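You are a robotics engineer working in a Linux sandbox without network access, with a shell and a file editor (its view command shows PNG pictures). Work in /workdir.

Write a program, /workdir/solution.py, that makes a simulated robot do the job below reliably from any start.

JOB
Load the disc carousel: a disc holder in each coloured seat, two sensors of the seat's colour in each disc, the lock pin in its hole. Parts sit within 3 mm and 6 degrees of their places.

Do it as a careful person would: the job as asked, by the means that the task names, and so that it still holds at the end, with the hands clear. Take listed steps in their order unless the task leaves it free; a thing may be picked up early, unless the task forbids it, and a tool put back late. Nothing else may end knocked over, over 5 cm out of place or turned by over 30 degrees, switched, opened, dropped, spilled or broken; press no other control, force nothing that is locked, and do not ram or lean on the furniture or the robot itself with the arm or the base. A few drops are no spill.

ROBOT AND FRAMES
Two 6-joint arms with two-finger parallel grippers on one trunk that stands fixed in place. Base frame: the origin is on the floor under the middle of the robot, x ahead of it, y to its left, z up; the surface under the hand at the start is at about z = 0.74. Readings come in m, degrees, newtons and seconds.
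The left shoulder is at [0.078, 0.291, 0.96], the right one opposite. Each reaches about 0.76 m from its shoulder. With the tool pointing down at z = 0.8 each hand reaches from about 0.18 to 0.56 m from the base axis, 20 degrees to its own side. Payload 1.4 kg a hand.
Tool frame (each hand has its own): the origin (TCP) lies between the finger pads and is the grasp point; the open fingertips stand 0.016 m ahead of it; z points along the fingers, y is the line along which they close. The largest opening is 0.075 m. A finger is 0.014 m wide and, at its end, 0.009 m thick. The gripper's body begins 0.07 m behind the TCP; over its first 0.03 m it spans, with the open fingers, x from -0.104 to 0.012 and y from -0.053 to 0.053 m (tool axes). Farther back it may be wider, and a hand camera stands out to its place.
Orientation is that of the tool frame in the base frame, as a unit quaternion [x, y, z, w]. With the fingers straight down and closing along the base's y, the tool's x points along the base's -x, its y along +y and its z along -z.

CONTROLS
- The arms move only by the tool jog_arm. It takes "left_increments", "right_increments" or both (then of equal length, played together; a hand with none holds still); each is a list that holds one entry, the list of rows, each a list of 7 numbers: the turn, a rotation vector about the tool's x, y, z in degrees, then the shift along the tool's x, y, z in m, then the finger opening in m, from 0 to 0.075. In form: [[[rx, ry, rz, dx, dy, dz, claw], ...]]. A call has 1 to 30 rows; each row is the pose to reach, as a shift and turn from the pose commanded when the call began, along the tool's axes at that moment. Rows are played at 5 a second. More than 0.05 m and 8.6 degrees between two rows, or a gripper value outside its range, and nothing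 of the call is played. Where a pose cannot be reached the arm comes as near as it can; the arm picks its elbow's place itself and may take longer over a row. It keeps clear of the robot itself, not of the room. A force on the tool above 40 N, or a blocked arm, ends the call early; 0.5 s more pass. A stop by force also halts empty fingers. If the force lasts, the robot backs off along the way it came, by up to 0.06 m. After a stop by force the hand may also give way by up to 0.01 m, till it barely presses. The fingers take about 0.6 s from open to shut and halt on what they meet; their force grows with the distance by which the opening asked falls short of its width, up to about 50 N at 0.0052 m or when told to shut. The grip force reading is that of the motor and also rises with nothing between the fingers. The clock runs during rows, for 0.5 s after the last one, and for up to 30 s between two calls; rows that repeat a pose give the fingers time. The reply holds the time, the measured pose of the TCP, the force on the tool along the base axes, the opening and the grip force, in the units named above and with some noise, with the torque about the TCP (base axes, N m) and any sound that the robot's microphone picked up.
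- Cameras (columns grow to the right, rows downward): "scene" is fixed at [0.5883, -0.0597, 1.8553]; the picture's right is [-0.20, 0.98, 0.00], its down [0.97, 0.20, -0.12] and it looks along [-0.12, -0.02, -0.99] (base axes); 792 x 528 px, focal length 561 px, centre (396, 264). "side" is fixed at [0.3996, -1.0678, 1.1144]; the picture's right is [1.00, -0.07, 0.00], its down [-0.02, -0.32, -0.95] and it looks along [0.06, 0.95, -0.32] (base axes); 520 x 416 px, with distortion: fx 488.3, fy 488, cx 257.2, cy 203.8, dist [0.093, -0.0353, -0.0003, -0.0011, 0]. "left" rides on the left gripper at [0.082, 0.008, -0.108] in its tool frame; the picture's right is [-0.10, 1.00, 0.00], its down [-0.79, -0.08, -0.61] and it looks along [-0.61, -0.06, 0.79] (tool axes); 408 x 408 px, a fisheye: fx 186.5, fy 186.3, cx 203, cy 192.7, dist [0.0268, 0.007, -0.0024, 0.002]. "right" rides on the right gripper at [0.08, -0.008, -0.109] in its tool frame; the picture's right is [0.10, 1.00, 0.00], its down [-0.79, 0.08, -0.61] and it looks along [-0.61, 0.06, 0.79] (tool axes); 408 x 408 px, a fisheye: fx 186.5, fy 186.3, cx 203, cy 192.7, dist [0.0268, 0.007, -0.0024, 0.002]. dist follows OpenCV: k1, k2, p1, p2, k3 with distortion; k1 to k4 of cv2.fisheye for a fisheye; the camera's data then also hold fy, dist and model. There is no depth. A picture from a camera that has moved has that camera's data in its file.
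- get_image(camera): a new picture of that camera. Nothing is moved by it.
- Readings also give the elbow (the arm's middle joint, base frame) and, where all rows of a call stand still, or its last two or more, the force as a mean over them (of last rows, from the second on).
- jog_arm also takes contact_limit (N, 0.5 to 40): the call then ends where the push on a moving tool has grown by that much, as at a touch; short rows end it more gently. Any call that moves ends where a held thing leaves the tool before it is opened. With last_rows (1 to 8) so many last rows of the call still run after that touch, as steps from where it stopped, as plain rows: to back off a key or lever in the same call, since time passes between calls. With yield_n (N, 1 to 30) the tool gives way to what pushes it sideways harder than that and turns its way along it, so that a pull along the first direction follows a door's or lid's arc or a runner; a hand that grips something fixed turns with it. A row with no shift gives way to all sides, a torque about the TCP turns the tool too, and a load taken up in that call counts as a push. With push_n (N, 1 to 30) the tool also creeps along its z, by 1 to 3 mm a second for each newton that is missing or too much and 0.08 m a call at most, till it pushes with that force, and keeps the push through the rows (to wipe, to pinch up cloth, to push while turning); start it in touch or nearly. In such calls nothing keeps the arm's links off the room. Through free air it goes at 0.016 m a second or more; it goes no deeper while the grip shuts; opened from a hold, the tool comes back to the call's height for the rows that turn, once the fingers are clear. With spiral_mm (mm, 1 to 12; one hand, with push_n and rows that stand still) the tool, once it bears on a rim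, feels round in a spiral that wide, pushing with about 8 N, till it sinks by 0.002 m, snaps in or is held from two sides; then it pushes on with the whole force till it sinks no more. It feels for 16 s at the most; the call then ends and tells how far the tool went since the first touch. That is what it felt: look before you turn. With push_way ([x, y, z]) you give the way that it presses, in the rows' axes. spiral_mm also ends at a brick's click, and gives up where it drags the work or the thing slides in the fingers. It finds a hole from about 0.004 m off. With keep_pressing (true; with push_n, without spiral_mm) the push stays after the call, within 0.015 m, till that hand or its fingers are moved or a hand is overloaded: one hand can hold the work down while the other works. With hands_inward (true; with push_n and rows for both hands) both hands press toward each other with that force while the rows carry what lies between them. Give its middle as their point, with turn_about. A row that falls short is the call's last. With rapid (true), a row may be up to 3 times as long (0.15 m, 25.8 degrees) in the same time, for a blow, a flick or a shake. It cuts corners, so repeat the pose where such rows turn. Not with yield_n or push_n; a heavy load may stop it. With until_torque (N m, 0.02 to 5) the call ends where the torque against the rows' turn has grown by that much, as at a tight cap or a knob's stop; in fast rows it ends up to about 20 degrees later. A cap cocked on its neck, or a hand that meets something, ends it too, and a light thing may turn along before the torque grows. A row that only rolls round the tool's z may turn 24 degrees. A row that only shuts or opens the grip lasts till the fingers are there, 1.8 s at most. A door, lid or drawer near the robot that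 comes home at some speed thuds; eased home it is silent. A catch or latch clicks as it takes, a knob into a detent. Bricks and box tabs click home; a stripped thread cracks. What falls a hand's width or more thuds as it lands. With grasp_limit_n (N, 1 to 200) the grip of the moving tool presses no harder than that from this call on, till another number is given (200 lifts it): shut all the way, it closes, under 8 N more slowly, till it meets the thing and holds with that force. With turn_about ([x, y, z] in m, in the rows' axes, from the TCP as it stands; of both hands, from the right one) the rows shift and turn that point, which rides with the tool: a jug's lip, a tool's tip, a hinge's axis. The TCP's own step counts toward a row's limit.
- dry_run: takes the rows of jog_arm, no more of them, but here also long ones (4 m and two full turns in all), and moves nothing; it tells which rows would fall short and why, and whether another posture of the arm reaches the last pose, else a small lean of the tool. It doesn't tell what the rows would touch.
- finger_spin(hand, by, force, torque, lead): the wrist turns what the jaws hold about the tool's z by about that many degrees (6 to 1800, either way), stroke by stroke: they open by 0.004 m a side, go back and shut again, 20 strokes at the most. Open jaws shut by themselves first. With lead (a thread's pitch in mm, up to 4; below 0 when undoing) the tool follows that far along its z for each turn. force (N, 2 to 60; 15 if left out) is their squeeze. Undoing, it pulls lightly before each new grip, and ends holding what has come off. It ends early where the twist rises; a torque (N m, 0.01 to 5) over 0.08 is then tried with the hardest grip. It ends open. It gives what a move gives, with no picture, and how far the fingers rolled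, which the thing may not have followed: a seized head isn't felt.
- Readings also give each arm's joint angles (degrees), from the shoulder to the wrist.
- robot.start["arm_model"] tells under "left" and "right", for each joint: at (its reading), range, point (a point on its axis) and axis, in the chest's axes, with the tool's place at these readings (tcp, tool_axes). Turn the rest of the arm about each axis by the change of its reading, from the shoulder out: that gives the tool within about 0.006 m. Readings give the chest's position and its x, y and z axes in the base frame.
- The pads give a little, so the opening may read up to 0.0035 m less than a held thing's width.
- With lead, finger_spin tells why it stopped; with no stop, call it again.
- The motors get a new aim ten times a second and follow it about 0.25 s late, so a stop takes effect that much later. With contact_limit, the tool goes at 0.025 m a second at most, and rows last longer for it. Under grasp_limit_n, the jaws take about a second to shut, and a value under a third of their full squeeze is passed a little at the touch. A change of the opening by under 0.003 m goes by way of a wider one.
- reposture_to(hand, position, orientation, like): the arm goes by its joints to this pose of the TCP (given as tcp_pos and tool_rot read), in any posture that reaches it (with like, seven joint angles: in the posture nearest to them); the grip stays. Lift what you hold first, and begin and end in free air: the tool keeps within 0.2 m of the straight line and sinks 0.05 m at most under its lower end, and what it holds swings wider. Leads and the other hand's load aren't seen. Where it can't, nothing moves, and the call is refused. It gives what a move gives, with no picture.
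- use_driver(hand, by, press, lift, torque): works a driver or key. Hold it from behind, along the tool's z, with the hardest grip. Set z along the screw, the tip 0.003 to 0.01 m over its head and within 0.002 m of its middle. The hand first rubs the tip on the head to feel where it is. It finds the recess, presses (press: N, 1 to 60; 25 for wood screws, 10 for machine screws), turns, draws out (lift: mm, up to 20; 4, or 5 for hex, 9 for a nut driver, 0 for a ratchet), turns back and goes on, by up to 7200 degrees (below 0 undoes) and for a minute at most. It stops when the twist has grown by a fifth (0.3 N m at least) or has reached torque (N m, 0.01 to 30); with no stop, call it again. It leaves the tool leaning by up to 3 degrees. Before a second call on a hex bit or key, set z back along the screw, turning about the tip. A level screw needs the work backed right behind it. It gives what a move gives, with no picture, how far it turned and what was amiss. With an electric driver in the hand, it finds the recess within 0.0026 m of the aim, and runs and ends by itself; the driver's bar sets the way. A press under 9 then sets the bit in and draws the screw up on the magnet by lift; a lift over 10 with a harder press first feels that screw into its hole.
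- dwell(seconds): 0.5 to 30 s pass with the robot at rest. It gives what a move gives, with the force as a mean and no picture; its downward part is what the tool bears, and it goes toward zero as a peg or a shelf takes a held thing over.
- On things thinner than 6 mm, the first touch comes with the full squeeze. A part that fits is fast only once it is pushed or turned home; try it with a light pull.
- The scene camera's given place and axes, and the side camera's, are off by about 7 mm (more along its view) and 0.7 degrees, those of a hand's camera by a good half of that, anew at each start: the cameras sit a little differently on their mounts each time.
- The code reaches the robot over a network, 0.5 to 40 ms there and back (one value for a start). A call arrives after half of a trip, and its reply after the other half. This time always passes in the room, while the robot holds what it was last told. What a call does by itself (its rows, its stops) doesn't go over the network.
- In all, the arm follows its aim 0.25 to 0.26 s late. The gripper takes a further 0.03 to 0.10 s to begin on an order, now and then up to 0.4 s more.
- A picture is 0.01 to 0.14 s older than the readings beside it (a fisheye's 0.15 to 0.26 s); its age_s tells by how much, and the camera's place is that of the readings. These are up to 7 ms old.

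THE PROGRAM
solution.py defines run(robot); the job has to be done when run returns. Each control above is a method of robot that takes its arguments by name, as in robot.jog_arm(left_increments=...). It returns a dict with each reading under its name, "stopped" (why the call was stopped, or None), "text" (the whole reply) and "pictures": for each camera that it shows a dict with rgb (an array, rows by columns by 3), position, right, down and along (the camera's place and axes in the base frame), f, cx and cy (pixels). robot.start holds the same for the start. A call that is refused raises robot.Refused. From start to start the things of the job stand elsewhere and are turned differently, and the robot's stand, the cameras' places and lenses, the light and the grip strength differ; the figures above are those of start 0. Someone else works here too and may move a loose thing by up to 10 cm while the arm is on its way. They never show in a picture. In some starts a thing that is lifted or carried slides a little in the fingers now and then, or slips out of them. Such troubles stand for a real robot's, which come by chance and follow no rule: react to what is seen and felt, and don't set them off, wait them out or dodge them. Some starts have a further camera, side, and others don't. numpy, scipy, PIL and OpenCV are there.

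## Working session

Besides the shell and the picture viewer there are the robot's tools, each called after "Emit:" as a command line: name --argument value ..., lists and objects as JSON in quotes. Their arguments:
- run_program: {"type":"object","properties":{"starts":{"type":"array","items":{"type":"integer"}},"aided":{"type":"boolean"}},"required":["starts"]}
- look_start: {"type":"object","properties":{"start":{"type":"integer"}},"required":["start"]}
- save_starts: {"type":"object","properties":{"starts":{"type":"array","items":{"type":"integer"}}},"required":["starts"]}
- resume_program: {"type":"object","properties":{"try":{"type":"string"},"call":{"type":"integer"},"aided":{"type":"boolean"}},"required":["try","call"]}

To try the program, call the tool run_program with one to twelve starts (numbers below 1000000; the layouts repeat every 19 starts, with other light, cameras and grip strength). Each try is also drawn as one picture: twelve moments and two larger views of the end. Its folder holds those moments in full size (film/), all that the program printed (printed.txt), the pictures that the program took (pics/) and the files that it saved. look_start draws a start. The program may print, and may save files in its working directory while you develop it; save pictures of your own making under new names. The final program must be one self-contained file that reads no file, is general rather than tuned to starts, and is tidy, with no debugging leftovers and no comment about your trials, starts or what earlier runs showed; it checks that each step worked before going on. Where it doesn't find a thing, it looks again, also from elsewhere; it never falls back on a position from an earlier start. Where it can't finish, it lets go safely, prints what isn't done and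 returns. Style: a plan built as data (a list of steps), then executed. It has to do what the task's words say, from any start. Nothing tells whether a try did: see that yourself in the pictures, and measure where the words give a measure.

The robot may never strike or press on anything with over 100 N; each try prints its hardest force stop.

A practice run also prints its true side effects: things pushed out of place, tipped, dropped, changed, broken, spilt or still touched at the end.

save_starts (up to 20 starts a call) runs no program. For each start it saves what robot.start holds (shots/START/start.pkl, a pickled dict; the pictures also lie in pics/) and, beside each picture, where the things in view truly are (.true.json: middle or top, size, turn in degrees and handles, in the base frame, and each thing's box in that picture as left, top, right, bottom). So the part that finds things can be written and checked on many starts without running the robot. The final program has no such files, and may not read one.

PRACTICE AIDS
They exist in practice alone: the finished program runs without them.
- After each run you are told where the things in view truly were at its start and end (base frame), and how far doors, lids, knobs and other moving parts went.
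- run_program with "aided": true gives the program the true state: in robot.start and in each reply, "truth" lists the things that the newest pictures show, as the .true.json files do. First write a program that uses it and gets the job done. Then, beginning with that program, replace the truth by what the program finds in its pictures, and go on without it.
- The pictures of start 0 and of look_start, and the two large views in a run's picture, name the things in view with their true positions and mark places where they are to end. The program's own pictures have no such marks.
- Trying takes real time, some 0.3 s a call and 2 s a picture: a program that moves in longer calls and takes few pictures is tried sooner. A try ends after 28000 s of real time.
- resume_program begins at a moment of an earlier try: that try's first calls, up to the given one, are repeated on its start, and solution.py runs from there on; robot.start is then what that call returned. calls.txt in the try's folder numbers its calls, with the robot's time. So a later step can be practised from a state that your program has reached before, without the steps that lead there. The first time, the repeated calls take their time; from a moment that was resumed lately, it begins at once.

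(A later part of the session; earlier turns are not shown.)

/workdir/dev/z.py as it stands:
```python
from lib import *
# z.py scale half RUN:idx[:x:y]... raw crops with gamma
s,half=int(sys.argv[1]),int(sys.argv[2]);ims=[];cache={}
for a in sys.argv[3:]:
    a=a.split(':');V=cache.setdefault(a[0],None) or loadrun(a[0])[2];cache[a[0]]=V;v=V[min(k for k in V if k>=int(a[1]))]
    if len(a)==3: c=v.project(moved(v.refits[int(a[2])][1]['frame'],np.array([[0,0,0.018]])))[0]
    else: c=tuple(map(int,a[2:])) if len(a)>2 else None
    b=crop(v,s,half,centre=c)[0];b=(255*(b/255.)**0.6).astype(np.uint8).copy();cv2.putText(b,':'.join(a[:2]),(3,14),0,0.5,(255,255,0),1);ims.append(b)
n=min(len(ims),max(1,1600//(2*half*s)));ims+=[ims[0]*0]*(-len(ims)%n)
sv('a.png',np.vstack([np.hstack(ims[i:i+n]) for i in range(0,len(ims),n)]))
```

```bash
cd /workdir && export OMP_NUM_THREADS=1 OPENBLAS_NUM_THREADS=1 && python3 dev/a2.py 017_7 017_8 017_9 017_11 | cut -c1-170
```

```text
017_7 59 r bla w54 t-0 el78 n0 err [ -0.3   0.3  -0.6  -0.5] tilt 1 slot err  end [  1.0   0.0   0.0   0.0] 
017_7 95 r bla w58 t-0 el79 n0 err [  0.8   0.2  -0.6   0.1] tilt 1 slot err  end [ -0.4  -0.2   0.0   0.0] 
017_7 125 l bla w54 t-0 el49 n0 err [ -0.5   0.2   0.1   0.1] tilt 0 slot err  end [  0.8  -0.8   0.0   0.0] 
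017_7 161 l bla w54 t-8 el115 n0 err [ -0.0  -0.2   0.3  -0.0] tilt 0 slot err  end [ -0.0  -2.2  -0.0   0.0] 
017_7 197 r bla w54 t-0 el134 n0 err [  0.0  -0.3  -0.2   1.0] tilt 1 slot err  end [  0.7   0.8   1.0  -1.0] 
017_7 226 r bla w58 t16 el109 n0 err [ -0.0  -0.2  -0.7  -0.2] tilt 0 slot err  end [  0.5   0.7   0.0   1.0] 
017_7 261 r gre w11 t-0 el129 n0 err [ -0.5   0.2   1.4   0.1] tilt 0 slot err [  0.1  -0.0   0.4] end [  0.2  -1.2  -0.0  -0.0] 
017_7 301 r gre w11 t-0 el128 n0 err [  0.5  -0.1   0.5   0.1] tilt 1 slot err [  0.1   0.7  -0.4] end [  0.0   1.4  -0.0  -1.0] 
017_7 334 r blu w11 t-8 el81 n0 err [  0.1  -0.3   0.4  -0.3] tilt 0 slot err [ -0.3   0.2  -0.2] end [ -0.7   0.4  -0.0  -0.0] 
017_7 363 r blu w25 t-0 el100 n0 err [ -0.1  -0.4  -0.7  -0.2] tilt 0 slot err [  0.2   0.2  -0.2] end [  0.7   1.5  -0.0   1.0] 
017_7 399 r pur w11 t-0 el78 n0 err [ -0.8  -0.1   1.6  -0.1] tilt 0 slot err [ -0.4   0.1   0.2] end [  0.0  -0.0  -0.0   0.0] 
017_7 431 r pur w11 t-0 el65 n2 err [ -1.5  -0.2   2.4   0.1] tilt 0 slot err [ -0.3   0.3  -0.1] end [ -1.0  -0.0  -0.0   0.0] 
017_7 472 r red w25 t22 el101 n0 err [ -0.6  -0.4   0.9  -1.0] tilt 1 slot err [  0.4  -0.4   0.1] end [ -0.9  -1.2  -0.0   1.0] 
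017_7 504 r red w25 t-0 el68 n0 err [  0.2  -0.2   0.4  -0.1] tilt 0 slot err [ -0.2  -0.3  -0.1] end [ -0.8  -0.1  -0.0   0.0] 
017_7 536 r yel w11 t-0 el104 n0 err [  0.2  -0.6   0.4   0.1] tilt 0 slot err [ -0.2  -0.3   0.3] end [ -0.6   0.2  -0.0   1.0] 
017_7 565 r yel w25 t-8 el122 n0 err [  0.1  -0.2  -0.5  -0.0] tilt 0 slot err [  0.4  -0.0   0.8] end [  0.8  -0.8  -0.0  -0.0] 
017_7 598 r ora w22 t-0 el132 n0 err [  0.1   0.3   0.2   0.0] tilt 0 slot err  end [  0.0  -0.0   0.0  -0.0] 
017_8 59 r bla w58 t-0 el54 n0 err [  0.1  -0.6   0.1   0.1] tilt 1 slot err  end [  0.0  -0.0   1.0   0.0] 
017_8 98 l bla w58 t-0 el113 n12 err [  0.2  -0.1  -0.3  -0.0] tilt 1 slot err  end [ 69.0 120.7 -46.0 -72.0] 
017_8 188 l bla w58 t-0 el87 n0 err [ -0.9   0.2   0.8  -0.2] tilt 0 slot err  end [ -0.5  -0.7   1.0   0.0] 
017_8 220 l bla w58 t-0 el87 n0 err [ -0.8   0.1   0.2   0.7] tilt 1 slot err  end [  1.1   0.3   1.0  -1.0] 
017_8 251 r bla w58 t-16 el97 n0 err [ -0.1   0.1  -1.1   0.3] tilt 0 slot err  end [  1.2  -0.3   0.0   0.0] 
017_8 291 r bla w58 t-0 el96 n0 err [ -0.3  -0.3   0.4   0.2] tilt 1 slot err  end [  0.1  -0.9   1.0   0.0] 
017_8 320 r gre w11 t-8 el115 n0 err [ -0.0  -0.1  -0.3  -0.1] tilt 0 slot err [  0.1  -0.5   0.5] end [ -0.4  -0.4  -0.0   1.0] 
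017_8 349 r gre w25 t-8 el101 n0 err [  0.2  -0.2  -0.5   0.5] tilt 0 slot err [ -0.4  -0.6   0.5] end [  0.0  -0.2  -0.0  -0.0] 
017_8 379 r blu w11 t-0 el81 n0 err [  0.5  -0.5  -1.8  -0.1] tilt 0 slot err [ -0.3  -0.2  -0.2] end [  0.7  -0.3  -0.0   0.0] 
017_8 415 r blu w11 t8 el94 n0 err [  0.4  -0.5  -0.5   0.1] tilt 0 slot err [ -0.2  -0.2  -0.1] end [ -0.4   0.1  -0.0   0.0] 
017_8 443 r pur w11 t-0 el53 n0 err [  0.3  -0.6  -0.3  -0.0] tilt 0 slot err [  0.3  -0.1   0.2] end [ -0.8   0.0  -0.0   0.0] 
017_8 479 r pur w11 t-16 el77 n0 err [  0.3  -0.1  -0.4   0.1] tilt 0 slot err [ -0.0   0.1   0.2] end [  0.0   1.0  -0.0   0.0] 
017_8 515 r red w11 t-0 el51 n0 err [  0.0  -0.2   0.4   0.4] tilt 0 slot err [ -0.6  -0.2   0.0] end [ -0.4   0.6  -0.0   1.0] 
017_8 551 r red w25 t-8 el67 n0 err [  0.6  -0.3  -0.5   0.1] tilt 1 slot err  end [ -3.0   3.0  -0.0   0.0] 
017_8 591 l red w11 t-0 el58 n0 err [ -0.5   0.3   0.0  -0.3] tilt 1 slot err [ -0.4  -0.2   0.3] end [  0.5  -0.5  -0.0  -1.0] 
017_8 621 r yel w11 t-0 el83 n0 err [  0.4  -0.1  -0.1   0.0] tilt 0 slot err [ -0.5  -0.3   0.2] end [  0.2  -0.4  -0.0   1.0] 
017_8 655 r yel w11 t22 el110 n1 err [  1.1  -0.3  -1.2   0.2] tilt 0 slot err [  0.0  -0.6   0.5] end [ -0.8  -0.8  -0.0  -1.0] 
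017_8 701 r ora w22 t-8 el58 n12 err [  0.3   0.1  -0.8   0.0] tilt 1 slot err  end [ 81.8 -267.7 -22.0  -0.0] 
017_8 831 r ora w22 t-0 el108 n1 err [  0.4  -0.1  -1.1  -0.0] tilt 1 slot err  end [ -0.0  -0.0   0.0  -0.0] 
017_9 59 l bla w58 t33 el45 n1 err [ -1.5  -0.3   1.0  -0.1] tilt 2 slot err  end [ -0.9   0.5   1.0   1.0] 
017_9 100 l bla w58 t-0 el58 n0 err [ -0.2   0.2   0.1  -0.5] tilt 1 slot err  end [ -0.3  -0.8   0.0   0.0] 
017_9 128 l bla w54 t-0 el81 n0 err [  0.1   0.4  -0.6   1.0] tilt 1 slot err  end [ -0.6  -1.0   1.0  -1.0] 
017_9 158 l bla w58 t-8 el62 n1 err [  1.2   0.1  -2.7   0.1] tilt 1 slot err  end [ -0.7   0.5   0.0   1.0] 
017_9 201 l bla w58 t28 el133 n0 err [ -0.2  -0.1  -0.2   0.1] tilt 1 slot err  end [ -1.0  -0.0  -0.0   0.0] 
017_9 236 r bla w58 t-0 el52 n0 err [ -0.2  -0.2  -0.1   0.2] tilt 1 slot err  end [  0.4   0.1   0.0   0.0] 
017_9 277 r gre w11 t-24 el66 n0 err [ -0.8  -0.2   0.3  -0.8] tilt 1 slot err [ -0.0   0.2   0.4] end [  0.6  -0.4  -0.0   1.0] 
017_9 313 r gre w11 t37 el87 n0 err [ -0.9  -0.0  -0.2  -0.5] tilt 0 slot err [ -0.5   0.2   0.6] end [  0.8   0.6  -0.0   2.0] 
017_9 353 r blu w11 t16 el58 n0 err [ -0.7  -0.4   1.0  -0.1] tilt 0 slot err [ -0.1  -0.2  -0.0] end [ -0.9   0.4  -0.0  -2.0] 
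017_9 385 r blu w25 t33 el120 n0 err [ -1.7  -0.6   0.7  -0.9] tilt 0 slot err  end [  1.4   2.8  -0.0   1.0] 
017_9 417 r blu w11 t16 el58 n0 err [  0.3  -0.2  -0.5  -0.3] tilt 0 slot err [ -0.4   0.1  -0.6] end [ -0.2   1.1  -0.0  -1.0] 
017_9 451 r pur w25 t33 el41 n-2 err [ 15.2 -88.0 -63.2 -44.8] tilt  slot err [  0.4  -0.5   0.5] end [-14.4  88.0 -24.0  45.0] 
017_9 476 purple no put
017_9 487 r pur w25 t41 el120 n-1 err [  3.7  -0.0  -1.1   0.9] tilt 1 slot err [  0.4  -0.5   0.5] end [ 42.7 -236.8 -35.0 -47.5] 
017_9 516 purple no put
017_9 525 purple no put
017_9 534 purple no put
017_9 543 purple no put
017_9 552 purple no put
017_9 561 purple no put
017_9 570 purple no put
017_9 579 purple no put
017_9 588 purple no put
017_9 599 l red w25 t-8 el51 n0 err [  0.1  -0.0  -0.4  -0.4] tilt 0 slot err [  0.0  -0.2  -0.0] end [  0.7   0.4  -0.0   1.0] 
017_9 633 r yel w11 t16 el63 n0 err [ -0.9  -0.2   0.9  -0.3] tilt 0 slot err [  0.1  -0.6  -0.1] end [ -0.4   0.2  -0.0   1.0] 
017_9 669 r yel w11 t-16 el51 n0 err [ -0.2   0.3   1.1   0.0] tilt 1 slot err  end [  0.2  -3.2  -0.0  -0.0] 
017_9 701 l yel w11 t-0 el85 n0 err [  0.2   0.6  -0.4   0.2] tilt 0 slot err [  0.2   0.6  -0.3] end [ -0.6   0.6  -0.0  -1.0] 
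017_9 734 r ora w22 t-0 el72 n0 err [ -0.6  -0.3   0.1   0.0] tilt 0 slot err  end [  0.0   1.0   0.0   0.0] 
017_11 59 l bla w58 t-0 el46 n0 err [ -0.5  -0.1  -0.2  -0.3] tilt 1 slot err  end [  0.9   0.5   0.0   0.0] 
017_11 90 l bla w54 t-0 el64 n0 err [ -0.3  -0.4  -0.1   0.7] tilt 0 slot err  end [  0.9   0.1   1.0   0.0] 
017_11 118 l bla w54 t-0 el106 n0 err [ -0.3   0.4  -0.2   0.0] tilt 0 slot err  end [  0.2  -1.6   2.0   0.0] 
017_11 147 l bla w54 t-0 el63 n0 err [ -0.8   0.1   0.2   0.0] tilt 1 slot err  end [  1.4  -0.4   0.0   0.0] 
017_11 184 l bla w58 t22 el59 n0 err [ -0.8  -0.2   1.2  -0.9] tilt 1 slot err  end [ -1.0   0.8   0.0   1.0] 
017_11 216 r gre w11 t16 el87 n1 err [ -0.7  -0.0   1.2  -0.2] tilt 1 slot err [  0.5  -0.3  -0.5] end [ -0.4  -0.4  -0.0   0.0] 
017_11 254 r gre w11 t33 el97 n0 err [  0.9  -0.3  -0.2  -0.2] tilt 0 slot err [  0.1  -0.2  -0.1] end [ -0.6  -0.6  -0.0   1.0] 
017_11 288 r blu w11 t8 el57 n0 err [ -0.4   0.1   0.7   0.0] tilt 1 slot err [ -0.9   0.5  -0.4] end [ -0.7   0.4  -0.0  -1.0] 
017_11 319 r blu w11 t16 el74 n0 err [ -0.2   0.2  -0.4  -0.1] tilt 1 slot err [ -0.3   0.6  -0.4] end [ -0.2   0.1  -0.0  -0.0] 
017_11 350 r pur w25 t28 el48 n1 err [ -1.0  -0.3   1.2  -0.1] tilt 1 slot err [  0.6  -0.2  -0.2] end [  0.0   1.0  -0.0   0.0] 
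017_11 388 r pur w11 t8 el122 n0 err [  0.1  -0.6   0.0   0.0] tilt 0 slot err  end [ -0.3   4.5  -0.0  -0.0] 
017_11 434 l pur w25 t22 el135 n3 err [  0.2  -0.3   0.2  -0.4] tilt 1 slot err [  0.8  -0.3  -0.5] end [160.6 195.0 -57.0   1.2] 
017_11 476 l pur w11 t-16 el55 n0 err [  0.0  -0.0   0.3  -0.3] tilt 0 slot err [ -0.2  -0.1   0.5] end [  0.0  -0.0  -0.0   1.0] 
017_11 513 l red w11 t22 el97 n0 err [  0.3   0.1  -0.5  -0.1] tilt 0 slot err [  0.2   0.1   0.3] end [ -0.7  -0.4  -0.0   1.0] 
017_11 544 r red w11 t-0 el111 n0 err [  0.3  -0.5   0.0   0.2] tilt 0 slot err  end [ -2.0   2.0  -0.0   0.0] 
017_11 574 l red w11 t-0 el62 n0 err [ -0.1   0.0  -0.5   0.2] tilt 0 slot err [ -0.5   0.2  -0.4] end [ -0.4  -0.1  -0.0  -1.0] 
017_11 607 r yel w11 t8 el48 n1 err [ -1.2  -0.3   2.5   0.0] tilt 1 slot err [ -0.1  -0.7   0.3] end [ -0.6   0.2  -0.0   1.0] 
017_11 641 r yel w25 t-0 el56 n0 err [  0.4  -0.2  -0.0  -0.2] tilt 1 slot err [  0.4  -0.3   0.6] end [  0.0  -0.2  -0.0   1.0] 
017_11 670 r ora w22 t-0 el119 n12 err [ -0.2   0.0   0.4   0.0] tilt 0 slot err  end [112.3  67.4 -22.0  -0.0] 
017_11 824 l ora w22 t-0 el107 n0 err [  0.1   0.1  -0.2   0.0] tilt 1 slot err  end [ -0.0  -0.0   0.0   0.0] 
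```

```bash
cd /workdir && grep -n -E "STEP|TAKE|TROUBLE|TEXT|GLANCE|placed" runs/017_start9/log.txt | cut -c1-260 | sed -n 1,200p
```

```text
13:  58 STEP disc holder in the purple seat loose [('ora', 0.97), ('yel', 0.91), ('red', 0.94), ('blu', 0.89), ('blu', 0.83), ('pur', 0.96), ('pur', 0.93), ('red', 0.86), ('yel', 0.94), ('gre', 0.79), ('gre', 0.92), ('bla', 0.81), ('bla', 0.9), ('bla', 0.65), 
14:  58  TAKE left black [106.6 245.5 0.0] tilt 33 w [58.0] pad [0.0 0.0 20.0] skew [0. 0.] cost 5.0 last True
49:  99   placed True off [0.6 -0.4 -0.0][0.0 0.0 1.5]
50:  99 STEP disc holder in the red seat loose 15
51:  99  TAKE left black [-4.8 345.7 0.0] tilt 0 w [58.0] pad [0.0 0.0 16.0] skew [0. 0.] cost 1.9 last True
80: 127   placed True off [0.0 0.6 -0.0][0.0 0.0 0.2]
81: 127 STEP disc holder in the yellow seat loose 14
82: 127  TAKE left black [-139.3 354.8 0.0] tilt 0 w [54.3] pad [-1.9 0.0 16.0] skew [0. 0.] cost 1.9 last True
111: 157   placed True off [0.9 0.1 0.0][0.0 0.0 0.3]
112: 157 STEP disc holder in the green seat loose 13
113: 157  TAKE left black [9.4 166.3 0.0] tilt -8 w [58.0] pad [0.0 0.0 20.0] skew [0. 0.] cost 2.8 last True
149: 200   placed True off [-0.7 -0.7 0.0][0.0 0.0 1.0]
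150: 200 STEP disc holder in the blue seat loose 12
151: 200  TAKE left black [129.7 155.1 0.0] tilt 28 w [58.0] pad [0.0 0.0 16.0] skew [0. 0.] cost 5.5 last False
179: 233   placed True off [-0.7 -0.4 -0.0][0.0 0.0 0.6]
180: 235  TAKE right black [-119.3 134.5 -0.0] tilt 0 w [58.0] pad [0.0 0.0 16.0] skew [0. 0.] cost 2.4 last True
209: 276   placed True off [0.4 -0.4 0.0][0.0 0.0 0.0]
210: 276 STEP green sensor in the inner slot loose 11
211: 276  TAKE right green [112.3 -440.9 0.0] tilt -24 w [10.6] pad [0.0 0.0 26.0] skew [0. 0.] cost 1.3 last True
243: 312   placed True off [0.9 -0.1 0.0][0.0 0.0 0.4]
244: 312 STEP green sensor in the outer slot loose 10
245: 312  TAKE right green [-87.2 -121.1 0.0] tilt 37 w [10.6] pad [0.0 7.0 26.0] skew [0. 0.] cost 6.6 last True
279: 352   placed True off [0.3 0.1 -0.0][0.0 0.0 0.9]
280: 352 STEP blue sensor in the inner slot loose 9
281: 352  TAKE right blue [-28.5 -503.7 0.0] tilt 16 w [10.6] pad [0.0 0.0 26.0] skew [0. 0.] cost 0.6 last True
313: 384   placed True off [0.2 0.4 -0.0][0.0 0.0 -1.0]
314: 384 STEP blue sensor in the outer slot loose 8
315: 384  TAKE right blue [169.8 -395.2 0.0] tilt 33 w [25.1] pad [0.0 0.0 32.0] skew [0. 0.] cost 6.3 last False
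343: 416   placed True off [0.6 -2.4 -0.2][0.0 0.0 0.2]
344: 416  TAKE right blue [-118.7 -132.9 -0.2] tilt 16 w [10.6] pad [0.0 0.0 26.0] skew [0. 0.] cost 1.0 last True
376: 450   placed True off [-0.5 1.1 0.0][0.0 0.0 -0.9]
377: 450 STEP purple sensor in the inner slot loose 7
378: 450  TAKE right purple [-156.2 -169.8 0.0] tilt 33 w [25.1] pad [0.0 0.0 32.0] skew [0. 0.] cost 3.2 last True
393: 466 TEXT {'stopped': 'stopped (right hand): the held thing left the tool; the commanded pose is now the measured one', 'stopped (right hand)': 'the held thing left the tool; the commanded pose is now the measured one'}
395: 468 TROUBLE the part has slipped out of the fingers
398: 473  GLANCE [73.6 -0.5 138.2] loose ['ora', 'yel', 'red', 'pur', 'red', 'yel', 'pur']
399: 475  TAKE left purple [121.5 118.2 0.0] tilt 37 w [25.1] pad [0.0 0.0 32.0] skew [0. 0.] cost 5.5 last True
402: 479 TROUBLE the part isn't where it was
405: 484  GLANCE [114.9 112.2 88.7] loose ['ora', 'yel', 'red', 'pur', 'red', 'yel', 'pur']
406: 486  TAKE right purple [156.3 -259.4 0.0] tilt 41 w [25.1] pad [0.0 0.0 32.0] skew [0. 0.] cost 6.6 last True
426: 510 TROUBLE the part has turned in the fingers
427: 513 TEXT {'heard': 'thud'}
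430: 515  GLANCE [-125.9 -130.0 55.7] loose ['ora', 'yel', 'red', 'red', 'yel', 'pur', 'red', 'pur']
431: 515  TAKE right purple [-98.6 -126.3 0.0] tilt 33 w [25.1] pad [0.0 0.0 32.0] skew [0. 0.] cost 6.5 last True
434: 519 TROUBLE the part isn't where it was
437: 524  GLANCE [-104.7 -122.4 89.8] loose ['ora', 'yel', 'red', 'red', 'yel', 'pur', 'red', 'pur']
438: 524  TAKE right purple [-93.7 -120.7 0.0] tilt 22 w [10.6] pad [0.0 7.0 26.0] skew [0. 0.] cost 15.3 last False
441: 528 TROUBLE the part isn't where it was
444: 533  GLANCE [-98.7 -129.8 83.4] loose ['ora', 'yel', 'red', 'red', 'yel', 'pur', 'red', 'pur']
445: 533  TAKE right purple [-93.4 -121.6 0.0] tilt 22 w [10.6] pad [0.0 7.0 26.0] skew [0. 0.] cost 17.3 last False
448: 537 TROUBLE the part isn't where it was
451: 542  GLANCE [-98.3 -130.2 84.4] loose ['ora', 'yel', 'red', 'red', 'yel', 'pur', 'red', 'pur']
452: 542 STEP purple sensor in the outer slot loose 8
453: 542  TAKE right purple [-93.3 -120.7 0.0] tilt 22 w [10.6] pad [0.0 7.0 26.0] skew [0. 0.] cost 7.9 last False
456: 546 TROUBLE the part isn't where it was
459: 551  GLANCE [-98.5 -129.0 85.1] loose ['ora', 'yel', 'red', 'red', 'yel', 'pur', 'red', 'pur']
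460: 551  TAKE right purple [-92.9 -120.7 0.0] tilt 22 w [10.6] pad [0.0 7.0 26.0] skew [0. 0.] cost 9.9 last False
463: 555 TROUBLE the part isn't where it was
466: 560  GLANCE [-98.5 -128.5 85.1] loose ['ora', 'yel', 'red', 'red', 'yel', 'pur', 'red', 'pur']
467: 560  TAKE right purple [-93.0 -120.4 0.0] tilt 22 w [10.6] pad [0.0 7.0 26.0] skew [0. 0.] cost 11.9 last False
470: 564 TROUBLE the part isn't where it was
473: 569  GLANCE [-98.8 -128.5 84.9] loose ['ora', 'yel', 'red', 'red', 'yel', 'pur', 'red', 'pur']
474: 569  TAKE right purple [-93.1 -120.8 0.0] tilt 22 w [10.6] pad [0.0 7.0 26.0] skew [0. 0.] cost 13.9 last False
477: 573 TROUBLE the part isn't where it was
480: 578  GLANCE [-98.5 -129.1 84.4] loose ['ora', 'yel', 'red', 'red', 'yel', 'pur', 'red', 'pur']
481: 578  TAKE right purple [-93.3 -121.3 0.0] tilt 22 w [10.6] pad [0.0 7.0 26.0] skew [0. 0.] cost 15.7 last False
484: 582 TROUBLE the part isn't where it was
487: 587  GLANCE [-97.4 -130.5 84.6] loose ['ora', 'yel', 'red', 'red', 'yel', 'pur', 'red', 'pur']
488: 587  TAKE right purple [-93.0 -120.8 0.0] tilt 22 w [10.6] pad [0.0 7.0 26.0] skew [0. 0.] cost 17.8 last False
491: 591 TROUBLE the part isn't where it was
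494: 596  GLANCE [-98.1 -128.4 85.3] loose ['ora', 'yel', 'red', 'red', 'yel', 'pur', 'red', 'pur']
495: 596 STEP red sensor in the inner slot loose 8
496: 598  TAKE left red [-149.1 -57.0 0.0] tilt -8 w [25.1] pad [0.0 0.0 32.0] skew [0. 0.] cost 1.8 last True
530: 630   placed True off [-0.1 -0.4 0.0][0.0 0.0 0.3]
531: 630 STEP red sensor in the outer slot loose 7
532: 630 STEP yellow sensor in the inner slot loose 7
533: 632  TAKE right yellow [-159.9 -317.7 0.0] tilt 16 w [10.6] pad [0.0 0.0 26.0] skew [0. 0.] cost 0.6 last True
565: 668   placed True off [0.4 -0.8 -0.0][0.0 0.0 0.4]
566: 668 STEP yellow sensor in the outer slot loose 6
567: 668  TAKE right yellow [110.8 -119.9 0.0] tilt -16 w [10.6] pad [0.0 0.0 26.0] skew [-12.   0.] cost 7.1 last False
595: 697   placed False off [-3.3 0.8 -0.0][0.0 0.0 0.0]
596: 700  TAKE left yellow [-118.4 153.0 -0.0] tilt 0 w [10.6] pad [0.0 0.0 26.0] skew [0. 0.] cost 0.7 last True
628: 730   placed True off [-0.2 0.2 0.0][0.0 0.0 0.7]
629: 730 STEP lock pin in its hole loose 5
630: 733  TAKE right orange [-151.6 -434.1 0.0] tilt 0 w [22.2] pad [0.0 0.0 37.0] skew [0. 0.] cost 0.7 last True
659: 764   placed True off [0.7 0.6 0.0][0.0 0.0 -0.3]
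```

```bash
cd /workdir && sed -n 377,437p runs/017_start9/log.txt | cut -c1-200; ls runs/017_start9 runs/017_start9/film
```

```text
 450 STEP purple sensor in the inner slot loose 7
 450  TAKE right purple [-156.2 -169.8 0.0] tilt 33 w [25.1] pad [0.0 0.0 32.0] skew [0. 0.] cost 3.2 last True
 454   look r True 89 0.8 tip moved [0.6 -0.8 -0.4] q [13, 10, 133, 27, 62, -64]
 454     refit purple 58/58  [0.7 0.6 0.1][0.0 0.0 -0.5] at [-156.6 -169.0 0.1] 79.5
 455   line z [62.5] miss [-0.6 0.4 -0.7] F [1.3, -0.3, 2.1]
 457   look r True 79 0.77 tip moved [-0.7 0.3 0.2] q [14, 15, 136, 20, 62, -64]
 457     refit purple 58/58  [-0.2 -0.0 -0.0][0.0 0.0 -0.2] at [-156.7 -169.2 0.0] 79.3
 458   settle True 1 [-1.2 1.0 -0.4] -> [-0.1 0.5 -0.3][0.1 0.4 0.3]
 459   line z [40.4] miss [-1.8 -0.4 -1.8] F [0.4, 0.2, 1.4]
 460   settle True 1 [-1.7 -0.4 -1.8] -> [0.5 -0.1 1.5][-0.1 -0.0 0.2]
 462   look r True 54 0.59 tip moved [0.1 0.2 0.2] q [13, 18, 137, 14, 63, -64]
 462     refit purple 33/58  [0.0 0.1 0.0][0.0 0.0 0.2] at [-156.7 -169.2 0.0] 79.5
 463   grip [0.0 24.1] 55.4
 463   held off [-0.1 0.0 -1.7][0.0 -0.0 0.0]
 464   line z [77.1] miss [-1.5 -0.4 -0.4] F [0.0, 0.6, -1.9]
 464  PUT [79.6 -0.7 57.0]
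 466 TEXT {'stopped': 'stopped (right hand): the held thing left the tool; the commanded pose is now the measured one', 'stopped (right hand)': 'the held thing left the tool; the commanded pose is now
 468   look r True 93 0.96 tip moved [-0.7 -0.3 -0.8] q [32, 60, 41, 52, 108, 26]
 468 TROUBLE the part has slipped out of the fingers
 471   grip [75.0 74.9] 0.0
 473   look r True 99 1.0 tip moved [-1.0 -0.8 -0.6] q [30, 62, 31, 61, 92, 0]
 473  GLANCE [73.6 -0.5 138.2] loose ['ora', 'yel', 'red', 'pur', 'red', 'yel', 'pur']
 475  TAKE left purple [121.5 118.2 0.0] tilt 37 w [25.1] pad [0.0 0.0 32.0] skew [0. 0.] cost 5.5 last True
 479   look l True 33 1.0 tip moved [0.2 -0.3 -0.1] q [27, 65, 42, 51, 120, 52]
 479     refit purple 6/35 BAD [-0.0 0.0 0.0][0.0 0.0 0.0] at [121.5 118.2 0.0] 32.0
 479 TROUBLE the part isn't where it was
 482   grip [75.0 74.8] 0.0
 484   look l True 90 0.99 tip moved [-0.6 0.1 -0.2] q [21, 62, 31, 59, 89, -2]
 484  GLANCE [114.9 112.2 88.7] loose ['ora', 'yel', 'red', 'pur', 'red', 'yel', 'pur']
 486  TAKE right purple [156.3 -259.4 0.0] tilt 41 w [25.1] pad [0.0 0.0 32.0] skew [0. 0.] cost 6.6 last True
 490   look r False 0 0.0 tip moved [1.3 1.5 0.5] q [10, 74, 28, 62, 128, 58]
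 490     refit purple 21/58  [-0.7 -2.3 0.5][0.0 0.0 0.2] at [158.6 -258.6 0.5] 125.0
 491   line z [62.0] miss [-3.2 0.0 -2.4] F [-2.0, 0.5, 1.7]
 493   look r False 0 0.0 tip moved [-1.2 -0.3 -2.5] q [10, 75, 31, 57, 129, 58]
 493     refit purple 34/58  [-2.3 -0.2 2.1][0.0 0.0 0.2] at [160.1 -260.4 2.6] 125.3
 496   settle True 3 [-6.0 1.5 -7.0] -> [-0.4 -0.1 -1.5][-0.2 -0.4 0.1]
 497   line z [42.1] miss [-8.8 -1.1 -12.7] F [4.1, 0.9, 0.7]
 498   settle True 1 [-8.8 -1.1 -12.8] -> [0.3 0.3 -1.2][0.0 0.1 -0.0]
 500   look r False 0 0.0 tip moved [-0.7 -0.2 -2.5] q [10, 82, 21, 60, 128, 57]
 500     refit purple 0/0  [-0.0 -0.0 0.0][0.0 0.0 0.0] at [160.1 -260.4 2.6] 125.3
 501   grip [0.0 24.0] 54.9
 501   held off [-0.4 0.0 3.6][0.0 0.3 -0.0]
 502   line z [70.3] miss [2.9 0.4 1.3] F [-6.6, -1.7, -1.9]
 502  PUT [79.6 -0.7 57.0]
 506   look r True 87 0.94 tip moved [-0.0 0.2 -0.2] q [34, 52, 63, 33, 111, 25]
 506     refit purple 15/58 BAD [-0.4 -0.0 1.6][-0.0 0.0 -0.0] at [78.7 1.7 89.2] -178.3
 506  PUT [-120.0 -135.0 0.0]
 510   look r True 91 0.9 tip moved [-0.3 -1.0 0.5] q [39, 27, 120, 30, 132, 81]
 510     refit purple 19/58 BAD [-0.4 -0.0 1.8][-0.0 0.0 -0.0] at [-120.7 -135.4 23.1] 134.9
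 510 TROUBLE the part has turned in the fingers
 513 TEXT {'heard': 'thud'}
 513   grip [75.0 74.8] 0.1
 515   look r True 126 1.05 tip moved [0.4 0.4 -0.1] q [27, 28, 88, 68, 92, 0]
 515  GLANCE [-125.9 -130.0 55.7] loose ['ora', 'yel', 'red', 'red', 'yel', 'pur', 'red', 'pur']
 515  TAKE right purple [-98.6 -126.3 0.0] tilt 33 w [25.1] pad [0.0 0.0 32.0] skew [0. 0.] cost 6.5 last True
 519   look r True 112 0.94 tip moved [-0.4 0.1 -0.2] q [33, 20, 120, 24, 119, 52]
 519     refit purple 0/58 BAD [0.0 0.0 0.0][0.0 0.0 0.0] at [-98.6 -126.3 0.0] 155.3
 519 TROUBLE the part isn't where it was
 522   grip [75.0 75.0] 0.1
 524   look r True 151 1.08 tip moved [0.3 -0.0 0.3] q [26, 34, 80, 71, 92, -1]
 524  GLANCE [-104.7 -122.4 89.8] loose ['ora', 'yel', 'red', 'red', 'yel', 'pur', 'red', 'pur']
runs/017_start9:
calls.txt
film
film.png
log.pkl
log.txt
pics
printed.txt
solution.py

runs/017_start9/film:
00_0s.png
01_25s.png
02_62s.png
03_118s.png
04_173s.png
05_241s.png
06_333s.png
07_470s.png
08_614s.png
09_757s.png
10_887s.png
11_997s.png
```

View /workdir/runs/017_start9/film.png

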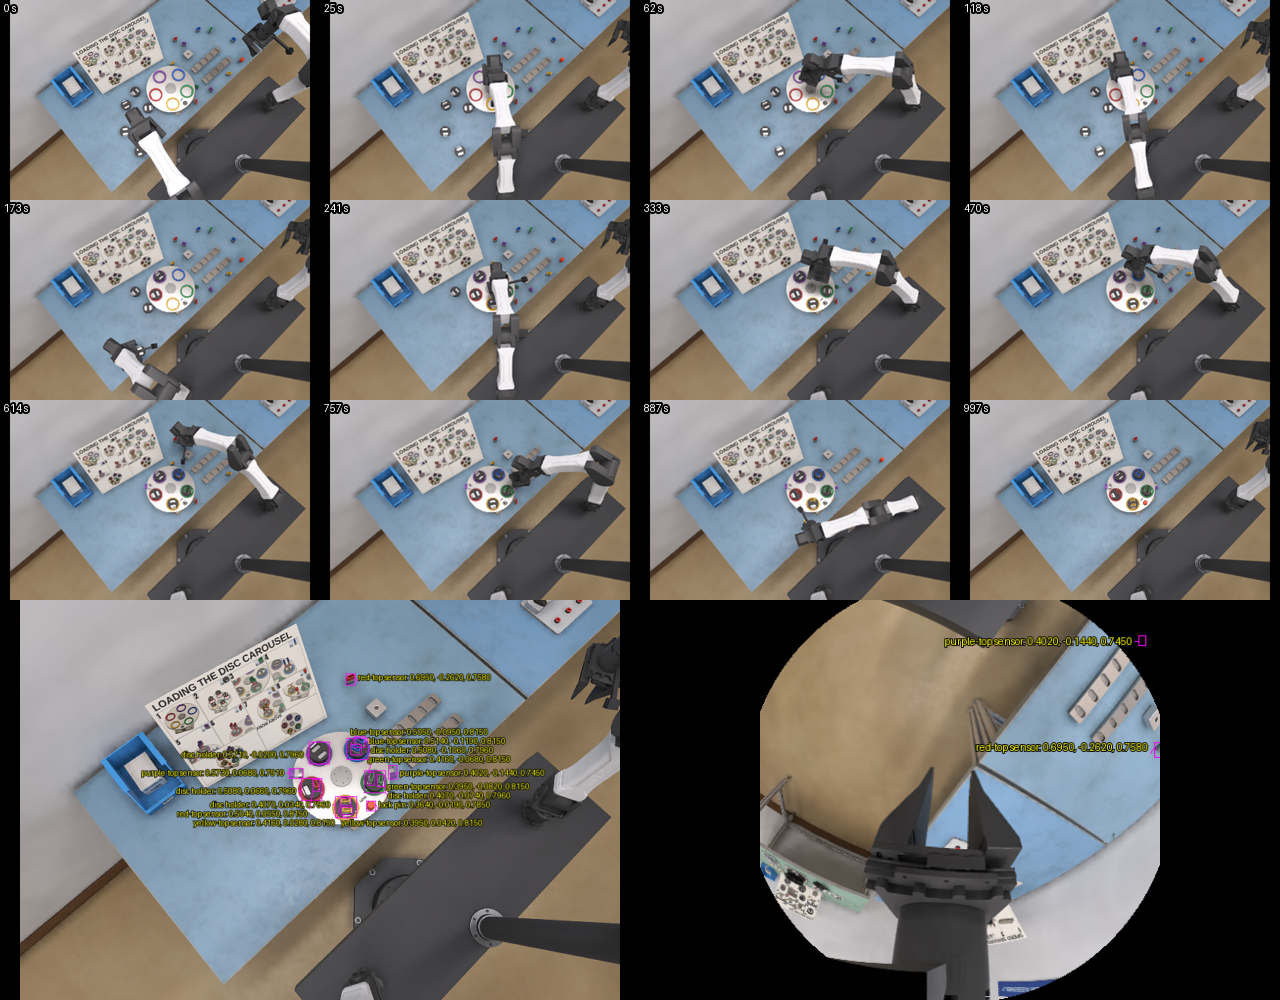

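```bash
cd /workdir && export OMP_NUM_THREADS=1 OPENBLAS_NUM_THREADS=1 && python3 dev/a2.py 017_8:98:701 017_11:434:670 | grep -A16 -E "^017_8 (98|701) |^017_11 (434|670) " | grep -v -E "n[01] " | cut -c1-150
```

```text
017_8 98 l bla w58 t-0 el113 n12 err [  0.2  -0.1  -0.3  -0.0] tilt 1 slot err  end [ 69.0 120.7 -46.0 -72.0] 
      114 err [ -0.3   0.0   0.3  -0.0] tilt 1 off [  4.3   1.6  27.0   0.0] [] True
      117 err [ -0.6  -0.1  -0.4  -0.1] tilt 1 off [ -1.1   1.2   9.0   0.0] [] True
      122 err [  0.9  -0.1  -0.9  -0.1] tilt 1 off [ -0.1   0.9   3.0   0.0] [] True
      129 err [  0.3  -0.1   0.4   0.1] tilt 1 off [ -1.4   0.2   3.0   0.0] [] True
      134 err [ -0.1   0.1   0.5   0.1] tilt 1 off [ -0.4  -0.1   3.0   0.0] [] True
      139 err [ -0.9   0.5   0.9   0.0] tilt 1 off [ -0.4  -0.1   3.0   0.0] [] True
      144 err [  0.8  -0.2  -0.4  -0.2] tilt 1 off [ -0.1   0.9   3.0   0.0] [] True
      150 err [  0.2   0.2   0.3  -0.3] tilt 1 off [ -1.4   0.3   3.0   0.0] [] True
      155 err [ -0.2  -0.3   1.0  -0.0] tilt 1 off [ -1.4   0.3   3.0   0.0] [] True
      161 err [ -0.1  -0.3  -0.1  -0.1] tilt 1 off [  0.8   0.6   3.0   0.0] [] True
      166 err [ -0.8   0.5   0.8  -0.2] tilt 1 off [ -0.4  -0.1   3.0   0.0] [] True
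      171 err [  0.5   0.3  -0.4  -0.1] tilt 1 off [  0.5  -0.4   3.0   0.0] [] True
      176 err [ -0.1   0.5   1.0   0.2] tilt 1 off [ 71.7 122.9 -25.0 -72.0] [] True
      179 err [  0.1   0.0   1.2  -0.1] tilt 0 off [ 73.4 122.5 -40.0 -72.0] [] True
      183 err [  0.1   0.0   0.5   0.1] tilt 1 off [ 69.0 120.7 -46.0 -72.0] [] True
--
017_8 701 r ora w22 t-8 el58 n12 err [  0.3   0.1  -0.8   0.0] tilt 1 slot err  end [ 81.8 -267.7 -22.0  -0.0] 
      716 err [  0.5  -0.1  -1.0   0.0] tilt 1 off [ -1.4   1.4  43.0   0.0] [] True
      719 err [  0.2   0.7  -0.7   0.0] tilt 1 off [ -0.0  -0.0  28.0  -0.0] [] True
      725 err [  0.4  -0.3  -0.8   0.0] tilt 1 off [  0.7   0.7  22.0   0.0] [] True
      735 err [  0.4   0.0  -0.9  -0.0] tilt 1 off [ -0.0  -0.0  22.0  -0.0] [] True
      741 err [  0.7  -0.1  -0.9   0.0] tilt 1 off [ -0.7   0.7  22.0   0.0] [] True
      747 err [  0.5  -0.1  -0.8   0.0] tilt 1 off [ -1.4  -0.0  22.0  -0.0] [] True
      751 err [  0.9  -0.0  -0.9  -0.0] tilt 2 off [ -1.4  -0.0  22.0  -0.0] [] True
      763 err [ -0.0   0.1  -0.6   0.0] tilt 2 off [ -1.4   0.0  23.0  -0.0] [] True
      775 err [  0.7  -0.3  -0.6  -0.0] tilt 2 off [ -2.1  -0.7  23.0  -0.0] [] True
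      787 err [  0.1  -0.3  -0.9  -0.0] tilt 2 off [ -3.5   2.1  24.0   0.0] [] True
      799 err [  0.6  -0.2  -0.8  -0.0] tilt 2 off [ -0.7  -0.7  23.0  -0.0] [] True
      811 err [  0.3  -0.1  -0.5  -0.0] tilt 2 off [ -1.4   1.4  23.0   0.0] [] True
      816 err [  0.1   0.0  -0.3   0.0] tilt 0 off [ 83.6 -267.2  -2.0  -0.0] [] True
      819 err [ -0.0  -0.4   0.2   0.0] tilt 0 off [ 83.0 -267.0 -16.0  -0.0] [] True
      826 err [  0.1  -1.0   0.2  -0.0] tilt 1 off [ 81.8 -267.7 -22.0  -0.0] [] True
--
017_11 434 l pur w25 t22 el135 n3 err [  0.2  -0.3   0.2  -0.4] tilt 1 slot err [  0.8  -0.3  -0.5] end [160.6 195.0 -57.0   1.2] 
      449 err [  0.1   0.1  -0.7  -0.4] tilt 1 off [  5.0  -1.0  24.0   0.0] [  1.2  -0.3  -0.2] True
      452 err [  0.1  -0.5  -0.2  -0.2] tilt 1 off [  3.0  -0.0  12.0   0.0] [  1.1  -0.2  -0.2] True
      460 err [  1.1   0.1   1.0  -0.7] tilt 1 off [ -0.0  -0.3  -0.0   0.0] [  0.1  -0.4  -1.2] True
      464 err [ -0.6  -0.3  -0.3  -0.4] tilt 1 off [165.5 193.4 -34.0   0.2] [] True
      467 err [ -0.3   0.3   0.3  -0.8] tilt 1 off [164.9 195.7 -52.0   1.2] [] True
      471 err [ -0.4   0.2  -0.0  -0.8] tilt 1 off [160.6 195.0 -57.0   1.2] [] True
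017_11 670 r ora w22 t-0 el119 n12 err [ -0.2   0.0   0.4   0.0] tilt 0 slot err  end [112.3  67.4 -22.0  -0.0] 
      685 err [ -0.8   0.1   0.2  -0.0] tilt 0 off [  0.7   3.5  47.0  -0.0] [] True
      688 err [ -0.2  -0.3   0.1   0.0] tilt 0 off [ -1.4   0.0  29.0  -0.0] [] True
      694 err [ -0.3   0.5   0.5  -0.0] tilt 1 off [ -0.7  -0.7  16.0  -0.0] [] True
      700 err [ -0.3  -0.1   0.5   0.0] tilt 1 off [  0.0   0.0  16.0  -0.0] [] True
      712 err [ -0.9   0.0   0.2   0.0] tilt 1 off [  0.0   0.0  16.0  -0.0] [] True
      724 err [ -0.3  -0.1   0.7   0.0] tilt 1 off [  0.0   0.0  16.0  -0.0] [] True
      736 err [ -0.3  -0.3   0.6  -0.0] tilt 1 off [  0.0   0.0  16.0   0.0] [] True
      748 err [ -0.3  -0.5   0.7   0.0] tilt 1 off [  0.0   0.0  16.0   0.0] [] True
      761 err [ -0.4   0.3   0.3  -0.0] tilt 1 off [ -0.7  -0.7   0.0  -0.0] [] True
      773 err [ -0.4  -0.5   0.1  -0.0] tilt 1 off [  0.0   0.0   0.0   0.0] [] True
      785 err [ -0.5  -0.5   0.2  -0.0] tilt 1 off [  0.0   0.0   0.0   0.0] [] True
      797 err [ -0.5  -0.4   0.3   0.0] tilt 1 off [  0.0   0.0   0.0  -0.0] [] True
      802 err [ -0.0   0.3   0.8  -0.0] tilt 1 off [114.8  71.1   0.0  -0.0] [] True
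      805 err [  0.6   0.0   0.9  -0.0] tilt 0 off [113.5  71.5 -16.0  -0.0] [] True
      816 err [  0.1   0.3   0.5  -0.0] tilt 1 off [112.3  67.4 -22.0  -0.0] [] True
```

```bash
cd /workdir && awk '$1>=669 && $1<=735' runs/017_start11/log.txt | cut -c1-150
```

```text
 669   look r True 186 1.01 tip moved [-0.1 0.2 -0.2] q [59, 55, 50, 77, 90, -85]
 669     refit yellow 58/58  [-0.2 0.2 0.0][0.0 0.0 -0.1] at [-86.0 61.9 57.0] -35.2
 669   placed True off [0.3 0.1 0.0][0.0 0.0 0.9]
 669 STEP lock pin in its hole loose 1
 669  TAKE right orange [83.3 -290.4 0.0] tilt 0 w [22.2] pad [0.0 0.0 37.0] skew [0. 0.] cost 0.7 last True
 673   look r True 76 1.03 tip moved [0.2 -0.7 -0.3] q [8, 58, 53, 70, 90, -35]
 673     refit orange 62/62  [0.5 -0.4 -0.0][0.0 0.0 0.0] at [83.8 -290.9 -0.0] 0.0
 674   line z [68.0] miss [0.5 0.2 0.8] F [-1.7, -0.2, 1.8]
 676   look r True 54 0.95 tip moved [0.5 -0.2 0.0] q [8, 59, 56, 66, 89, -36]
 676     refit orange 62/62  [0.1 -0.0 0.0][0.0 0.0 0.0] at [83.9 -290.9 0.0] 0.0
 676   settle True 0 [1.0 0.1 0.8] -> [1.0 0.1 0.8][0.2 -0.1 0.2]
 677   line z [47.0] miss [0.3 -0.1 -0.6] F [0.8, -0.2, 1.4]
 677   settle True 0 [0.3 -0.1 -0.6] -> [0.3 -0.1 -0.6][-0.1 0.2 -0.1]
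 679   look r True 51 0.98 tip moved [-0.0 -0.0 0.0] q [8, 61, 58, 62, 90, -35]
 679     refit orange 61/62  [-0.2 -0.4 -0.0][0.0 0.0 0.0] at [83.7 -291.3 -0.0] 0.0
 680   grip [0.0 20.8] 59.7
 680   held off [-0.2 -0.2 0.5][0.2 -0.2 0.0]
 681   line z [81.5] miss [-2.7 -0.4 -2.4] F [-2.1, 0.7, -2.4]
 681  PUT [-116.0 0.0 22.0]
 685   look r True 106 0.98 tip moved [-0.6 0.3 0.4] q [51, 48, 66, 67, 88, 8]
 685     refit orange 51/62  [0.1 0.1 0.1][0.0 -0.0 -0.0] at [-118.7 2.8 68.8] 0.1
 686   line z [98.3] miss [1.4 0.9 -1.0] F [0.1, 1.1, 1.7]
 688   look r True 84 0.99 tip moved [-0.0 0.1 -0.1] q [51, 49, 68, 64, 89, 8]
 688     refit orange 47/62  [-0.0 -0.0 -0.0][-0.0 0.0 -0.0] at [-114.6 1.0 50.9] -0.1
 690   settle True 2 [0.1 -0.6 5.0] -> [0.4 0.2 3.4][-0.2 0.4 -0.1]
 691   dip [8.9] moved [-1.5 -2.2 -9.9] F [-2.3, -2.9, -0.5]
 692   line z [64.8] miss [0.8 1.3 17.7] F [3.3, 3.6, 10.7]
 694   look r True 66 0.94 tip moved [-0.1 -0.3 1.4] q [51, 51, 69, 62, 89, 8]
 694     refit orange 46/62  [-0.1 -0.1 -0.1][-0.0 0.0 -0.0] at [-115.3 0.5 37.5] -0.1
 694   MISSED [0.7 0.5 -8.5] next [-0.5 -0.5 0.9]
 695   dip [-3.5] moved [0.1 0.2 1.0] F [4.3, 3.9, 0.1]
 697   settle True 2 [1.3 1.2 0.1] -> [0.3 0.1 2.3][-0.3 0.4 -0.2]
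 698   dip [7.8] moved [-0.3 -0.3 -3.3] F [4.0, 4.3, 2.0]
 700   look r True 67 0.96 tip moved [-0.0 -0.1 0.2] q [51, 51, 69, 63, 89, 8]
 700     refit orange 45/62  [0.0 0.0 0.0][-0.0 -0.0 -0.0] at [-115.9 -0.0 37.5] -0.2
 700   MISSED [0.1 -0.0 -8.5] next [3.5 3.8 -8.1]
 701   dip [-3.5] moved [0.0 0.1 2.3] F [-3.3, -3.8, -1.5]
 709   settle False 8 [-6.4 -7.6 11.2] -> [-5.0 -5.4 8.8][-1.0 1.3 0.1]
 710   dip [14.3] moved [-1.1 -0.8 -0.4] F [-4.6, -5.9, 5.6]
 712   look r True 69 0.96 tip moved [0.4 -0.1 0.9] q [51, 51, 68, 63, 88, 7]
 712     refit orange 41/62  [-0.0 -0.0 -0.0][0.0 -0.0 0.0] at [-115.7 0.5 37.8] 0.1
 712   MISSED [0.3 0.5 -8.2] next [3.7 4.0 -8.1]
 713   dip [-3.6] moved [0.1 0.1 1.3] F [3.3, 3.3, -0.6]
 721   settle False 8 [-3.6 -3.8 1.3] -> [-3.1 -4.3 6.6][-0.0 0.6 -0.4]
 722   dip [12.0] moved [-2.1 -2.2 -7.4] F [0.7, -0.6, 3.0]
 724   look r True 72 0.99 tip moved [-0.2 0.4 0.3] q [51, 51, 69, 63, 88, 8]
 724     refit orange 40/62  [0.0 0.0 0.0][0.0 0.0 -0.0] at [-116.1 0.0 37.3] -0.4
 724   MISSED [-0.1 0.0 -8.7] next [3.7 4.0 -8.2]
 725   dip [-4.1] moved [0.3 0.4 4.8] F [-3.6, -3.9, 0.1]
 733   settle False 8 [-4.6 -4.9 4.2] -> [-3.4 -3.7 2.4][0.1 0.6 -0.5]
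 734   dip [7.9] moved [-1.1 -1.0 -3.1] F [-1.6, -2.5, 1.4]
```

```bash
cd /workdir && export OMP_NUM_THREADS=1 OPENBLAS_NUM_THREADS=1 && rm -f tmp/a.png && python3 dev/z.py 5 40 017_11:685 017_11:688 017_11:694 017_11:761 017_8:716 017_8:719 017_8:725 017_8:735 && awk '$1>=715 && $1<=764' runs/017_start8/log.txt | cut -c1-150
```

```text
 716   look r True 104 1.03 tip moved [0.4 -0.2 0.3] q [47, 32, 95, 63, 90, 5]
 716     refit orange 39/62  [0.2 0.2 0.1][0.0 0.0 -0.0] at [-116.4 1.6 66.0] -0.3
 717   line z [98.9] miss [0.4 0.6 -1.0] F [1.7, 3.1, 0.5]
 719   look r True 82 1.0 tip moved [-1.0 -0.2 -0.2] q [47, 34, 97, 60, 90, 5]
 719     refit orange 37/62  [-0.0 -0.0 -0.0][-0.0 -0.0 0.0] at [-116.7 0.3 50.7] 0.1
 722   settle True 3 [-2.4 -1.5 4.7] -> [0.2 0.3 3.9][-0.4 0.1 -0.2]
 723   dip [9.5] moved [-3.0 -2.8 -5.3] F [-3.0, -2.9, 2.3]
 725   look r True 75 1.0 tip moved [0.1 0.1 0.2] q [47, 35, 96, 60, 90, 5]
 725     refit orange 35/62  [-0.1 -0.1 -0.1][0.0 0.0 0.0] at [-117.3 -0.8 44.8] -0.2
 725   MISSED [-1.3 -0.8 -1.2] next [0.2 0.3 -0.7]
 726   dip [-4.7] moved [1.8 2.3 3.9] F [1.7, 2.7, -0.4]
 732   settle True 6 [-1.2 -0.5 3.5] -> [-0.1 -0.1 3.3][-0.3 0.5 0.6]
 733   dip [8.7] moved [-1.9 -2.0 -3.8] F [3.0, 2.8, 2.7]
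 735   look r True 76 1.0 tip moved [-0.1 -0.1 0.2] q [47, 35, 96, 61, 90, 4]
 735     refit orange 36/62  [-0.0 -0.0 -0.0][0.0 0.0 0.0] at [-116.7 -0.5 44.9] 0.6
 735   MISSED [-0.7 -0.5 -1.1] next [0.4 0.5 -0.8]
 736   dip [-3.9] moved [1.6 1.0 2.6] F [-3.4, -3.3, -0.4]
 738   settle True 2 [-0.4 -1.0 2.3] -> [-0.1 -0.0 3.5][-0.5 0.7 -0.1]
 739   dip [9.1] moved [-1.9 -2.1 -4.0] F [1.0, 1.0, 2.0]
 741   look r True 75 1.0 tip moved [-0.5 0.3 0.2] q [47, 36, 96, 61, 90, 5]
 741     refit orange 38/62  [-0.0 -0.0 -0.0][0.0 0.0 0.0] at [-116.9 0.2 44.9] -0.1
 741   MISSED [-0.9 0.2 -1.1] next [0.6 0.4 -0.8]
 742   dip [-3.7] moved [1.2 1.7 3.0] F [0.0, 0.1, -1.0]
 744   settle True 2 [-1.4 0.1 2.7] -> [0.0 0.4 3.3][-0.4 0.8 0.6]
 745   dip [8.8] moved [-2.1 -2.0 -3.9] F [-3.0, -5.3, 1.1]
 747   look r True 76 1.0 tip moved [0.4 0.0 0.3] q [47, 36, 96, 61, 90, 4]
 747     refit orange 37/62  [-0.0 -0.0 -0.0][0.0 0.0 0.0] at [-115.7 0.4 44.8] 0.6
 747   MISSED [0.3 0.4 -1.2] next [0.8 0.4 -0.8]
 748   dip [-3.9] moved [1.7 1.9 3.9] F [-0.9, 0.6, 0.0]
 748   settle True 0 [-0.2 0.4 3.6] -> [-0.2 0.4 3.6][-0.5 0.9 0.6]
 749   dip [9.0] moved [-2.0 -2.0 -3.8] F [1.2, 1.0, 2.3]
 751   look r True 75 0.99 tip moved [-0.1 -0.2 0.1] q [47, 36, 95, 61, 90, 4]
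 751     refit orange 39/62  [-0.1 -0.1 -0.1][0.0 0.0 -0.0] at [-116.2 -0.0 44.9] 0.5
 751   MISSED [-0.2 -0.0 -1.1] next [1.1 0.5 -0.8]
 752   dip [-3.7] moved [1.1 1.2 2.4] F [0.7, 0.7, -0.7]
 760   settle False 8 [-1.0 -0.3 2.2] -> [-0.2 -0.5 3.1][-1.1 0.8 -0.7]
 761   dip [8.6] moved [-1.5 -1.2 -2.9] F [2.2, 2.6, 3.1]
 763   look r True 73 1.0 tip moved [-0.3 0.2 0.1] q [47, 36, 94, 62, 90, 5]
 763     refit orange 35/62  [0.3 0.3 0.2][0.0 -0.0 0.0] at [-115.5 0.5 45.6] -0.7
 763   MISSED [0.5 0.5 -0.4] next [1.0 -0.6 -0.7]
 764   dip [-3.5] moved [1.1 1.5 2.7] F [-1.8, -2.4, 0.2]
```

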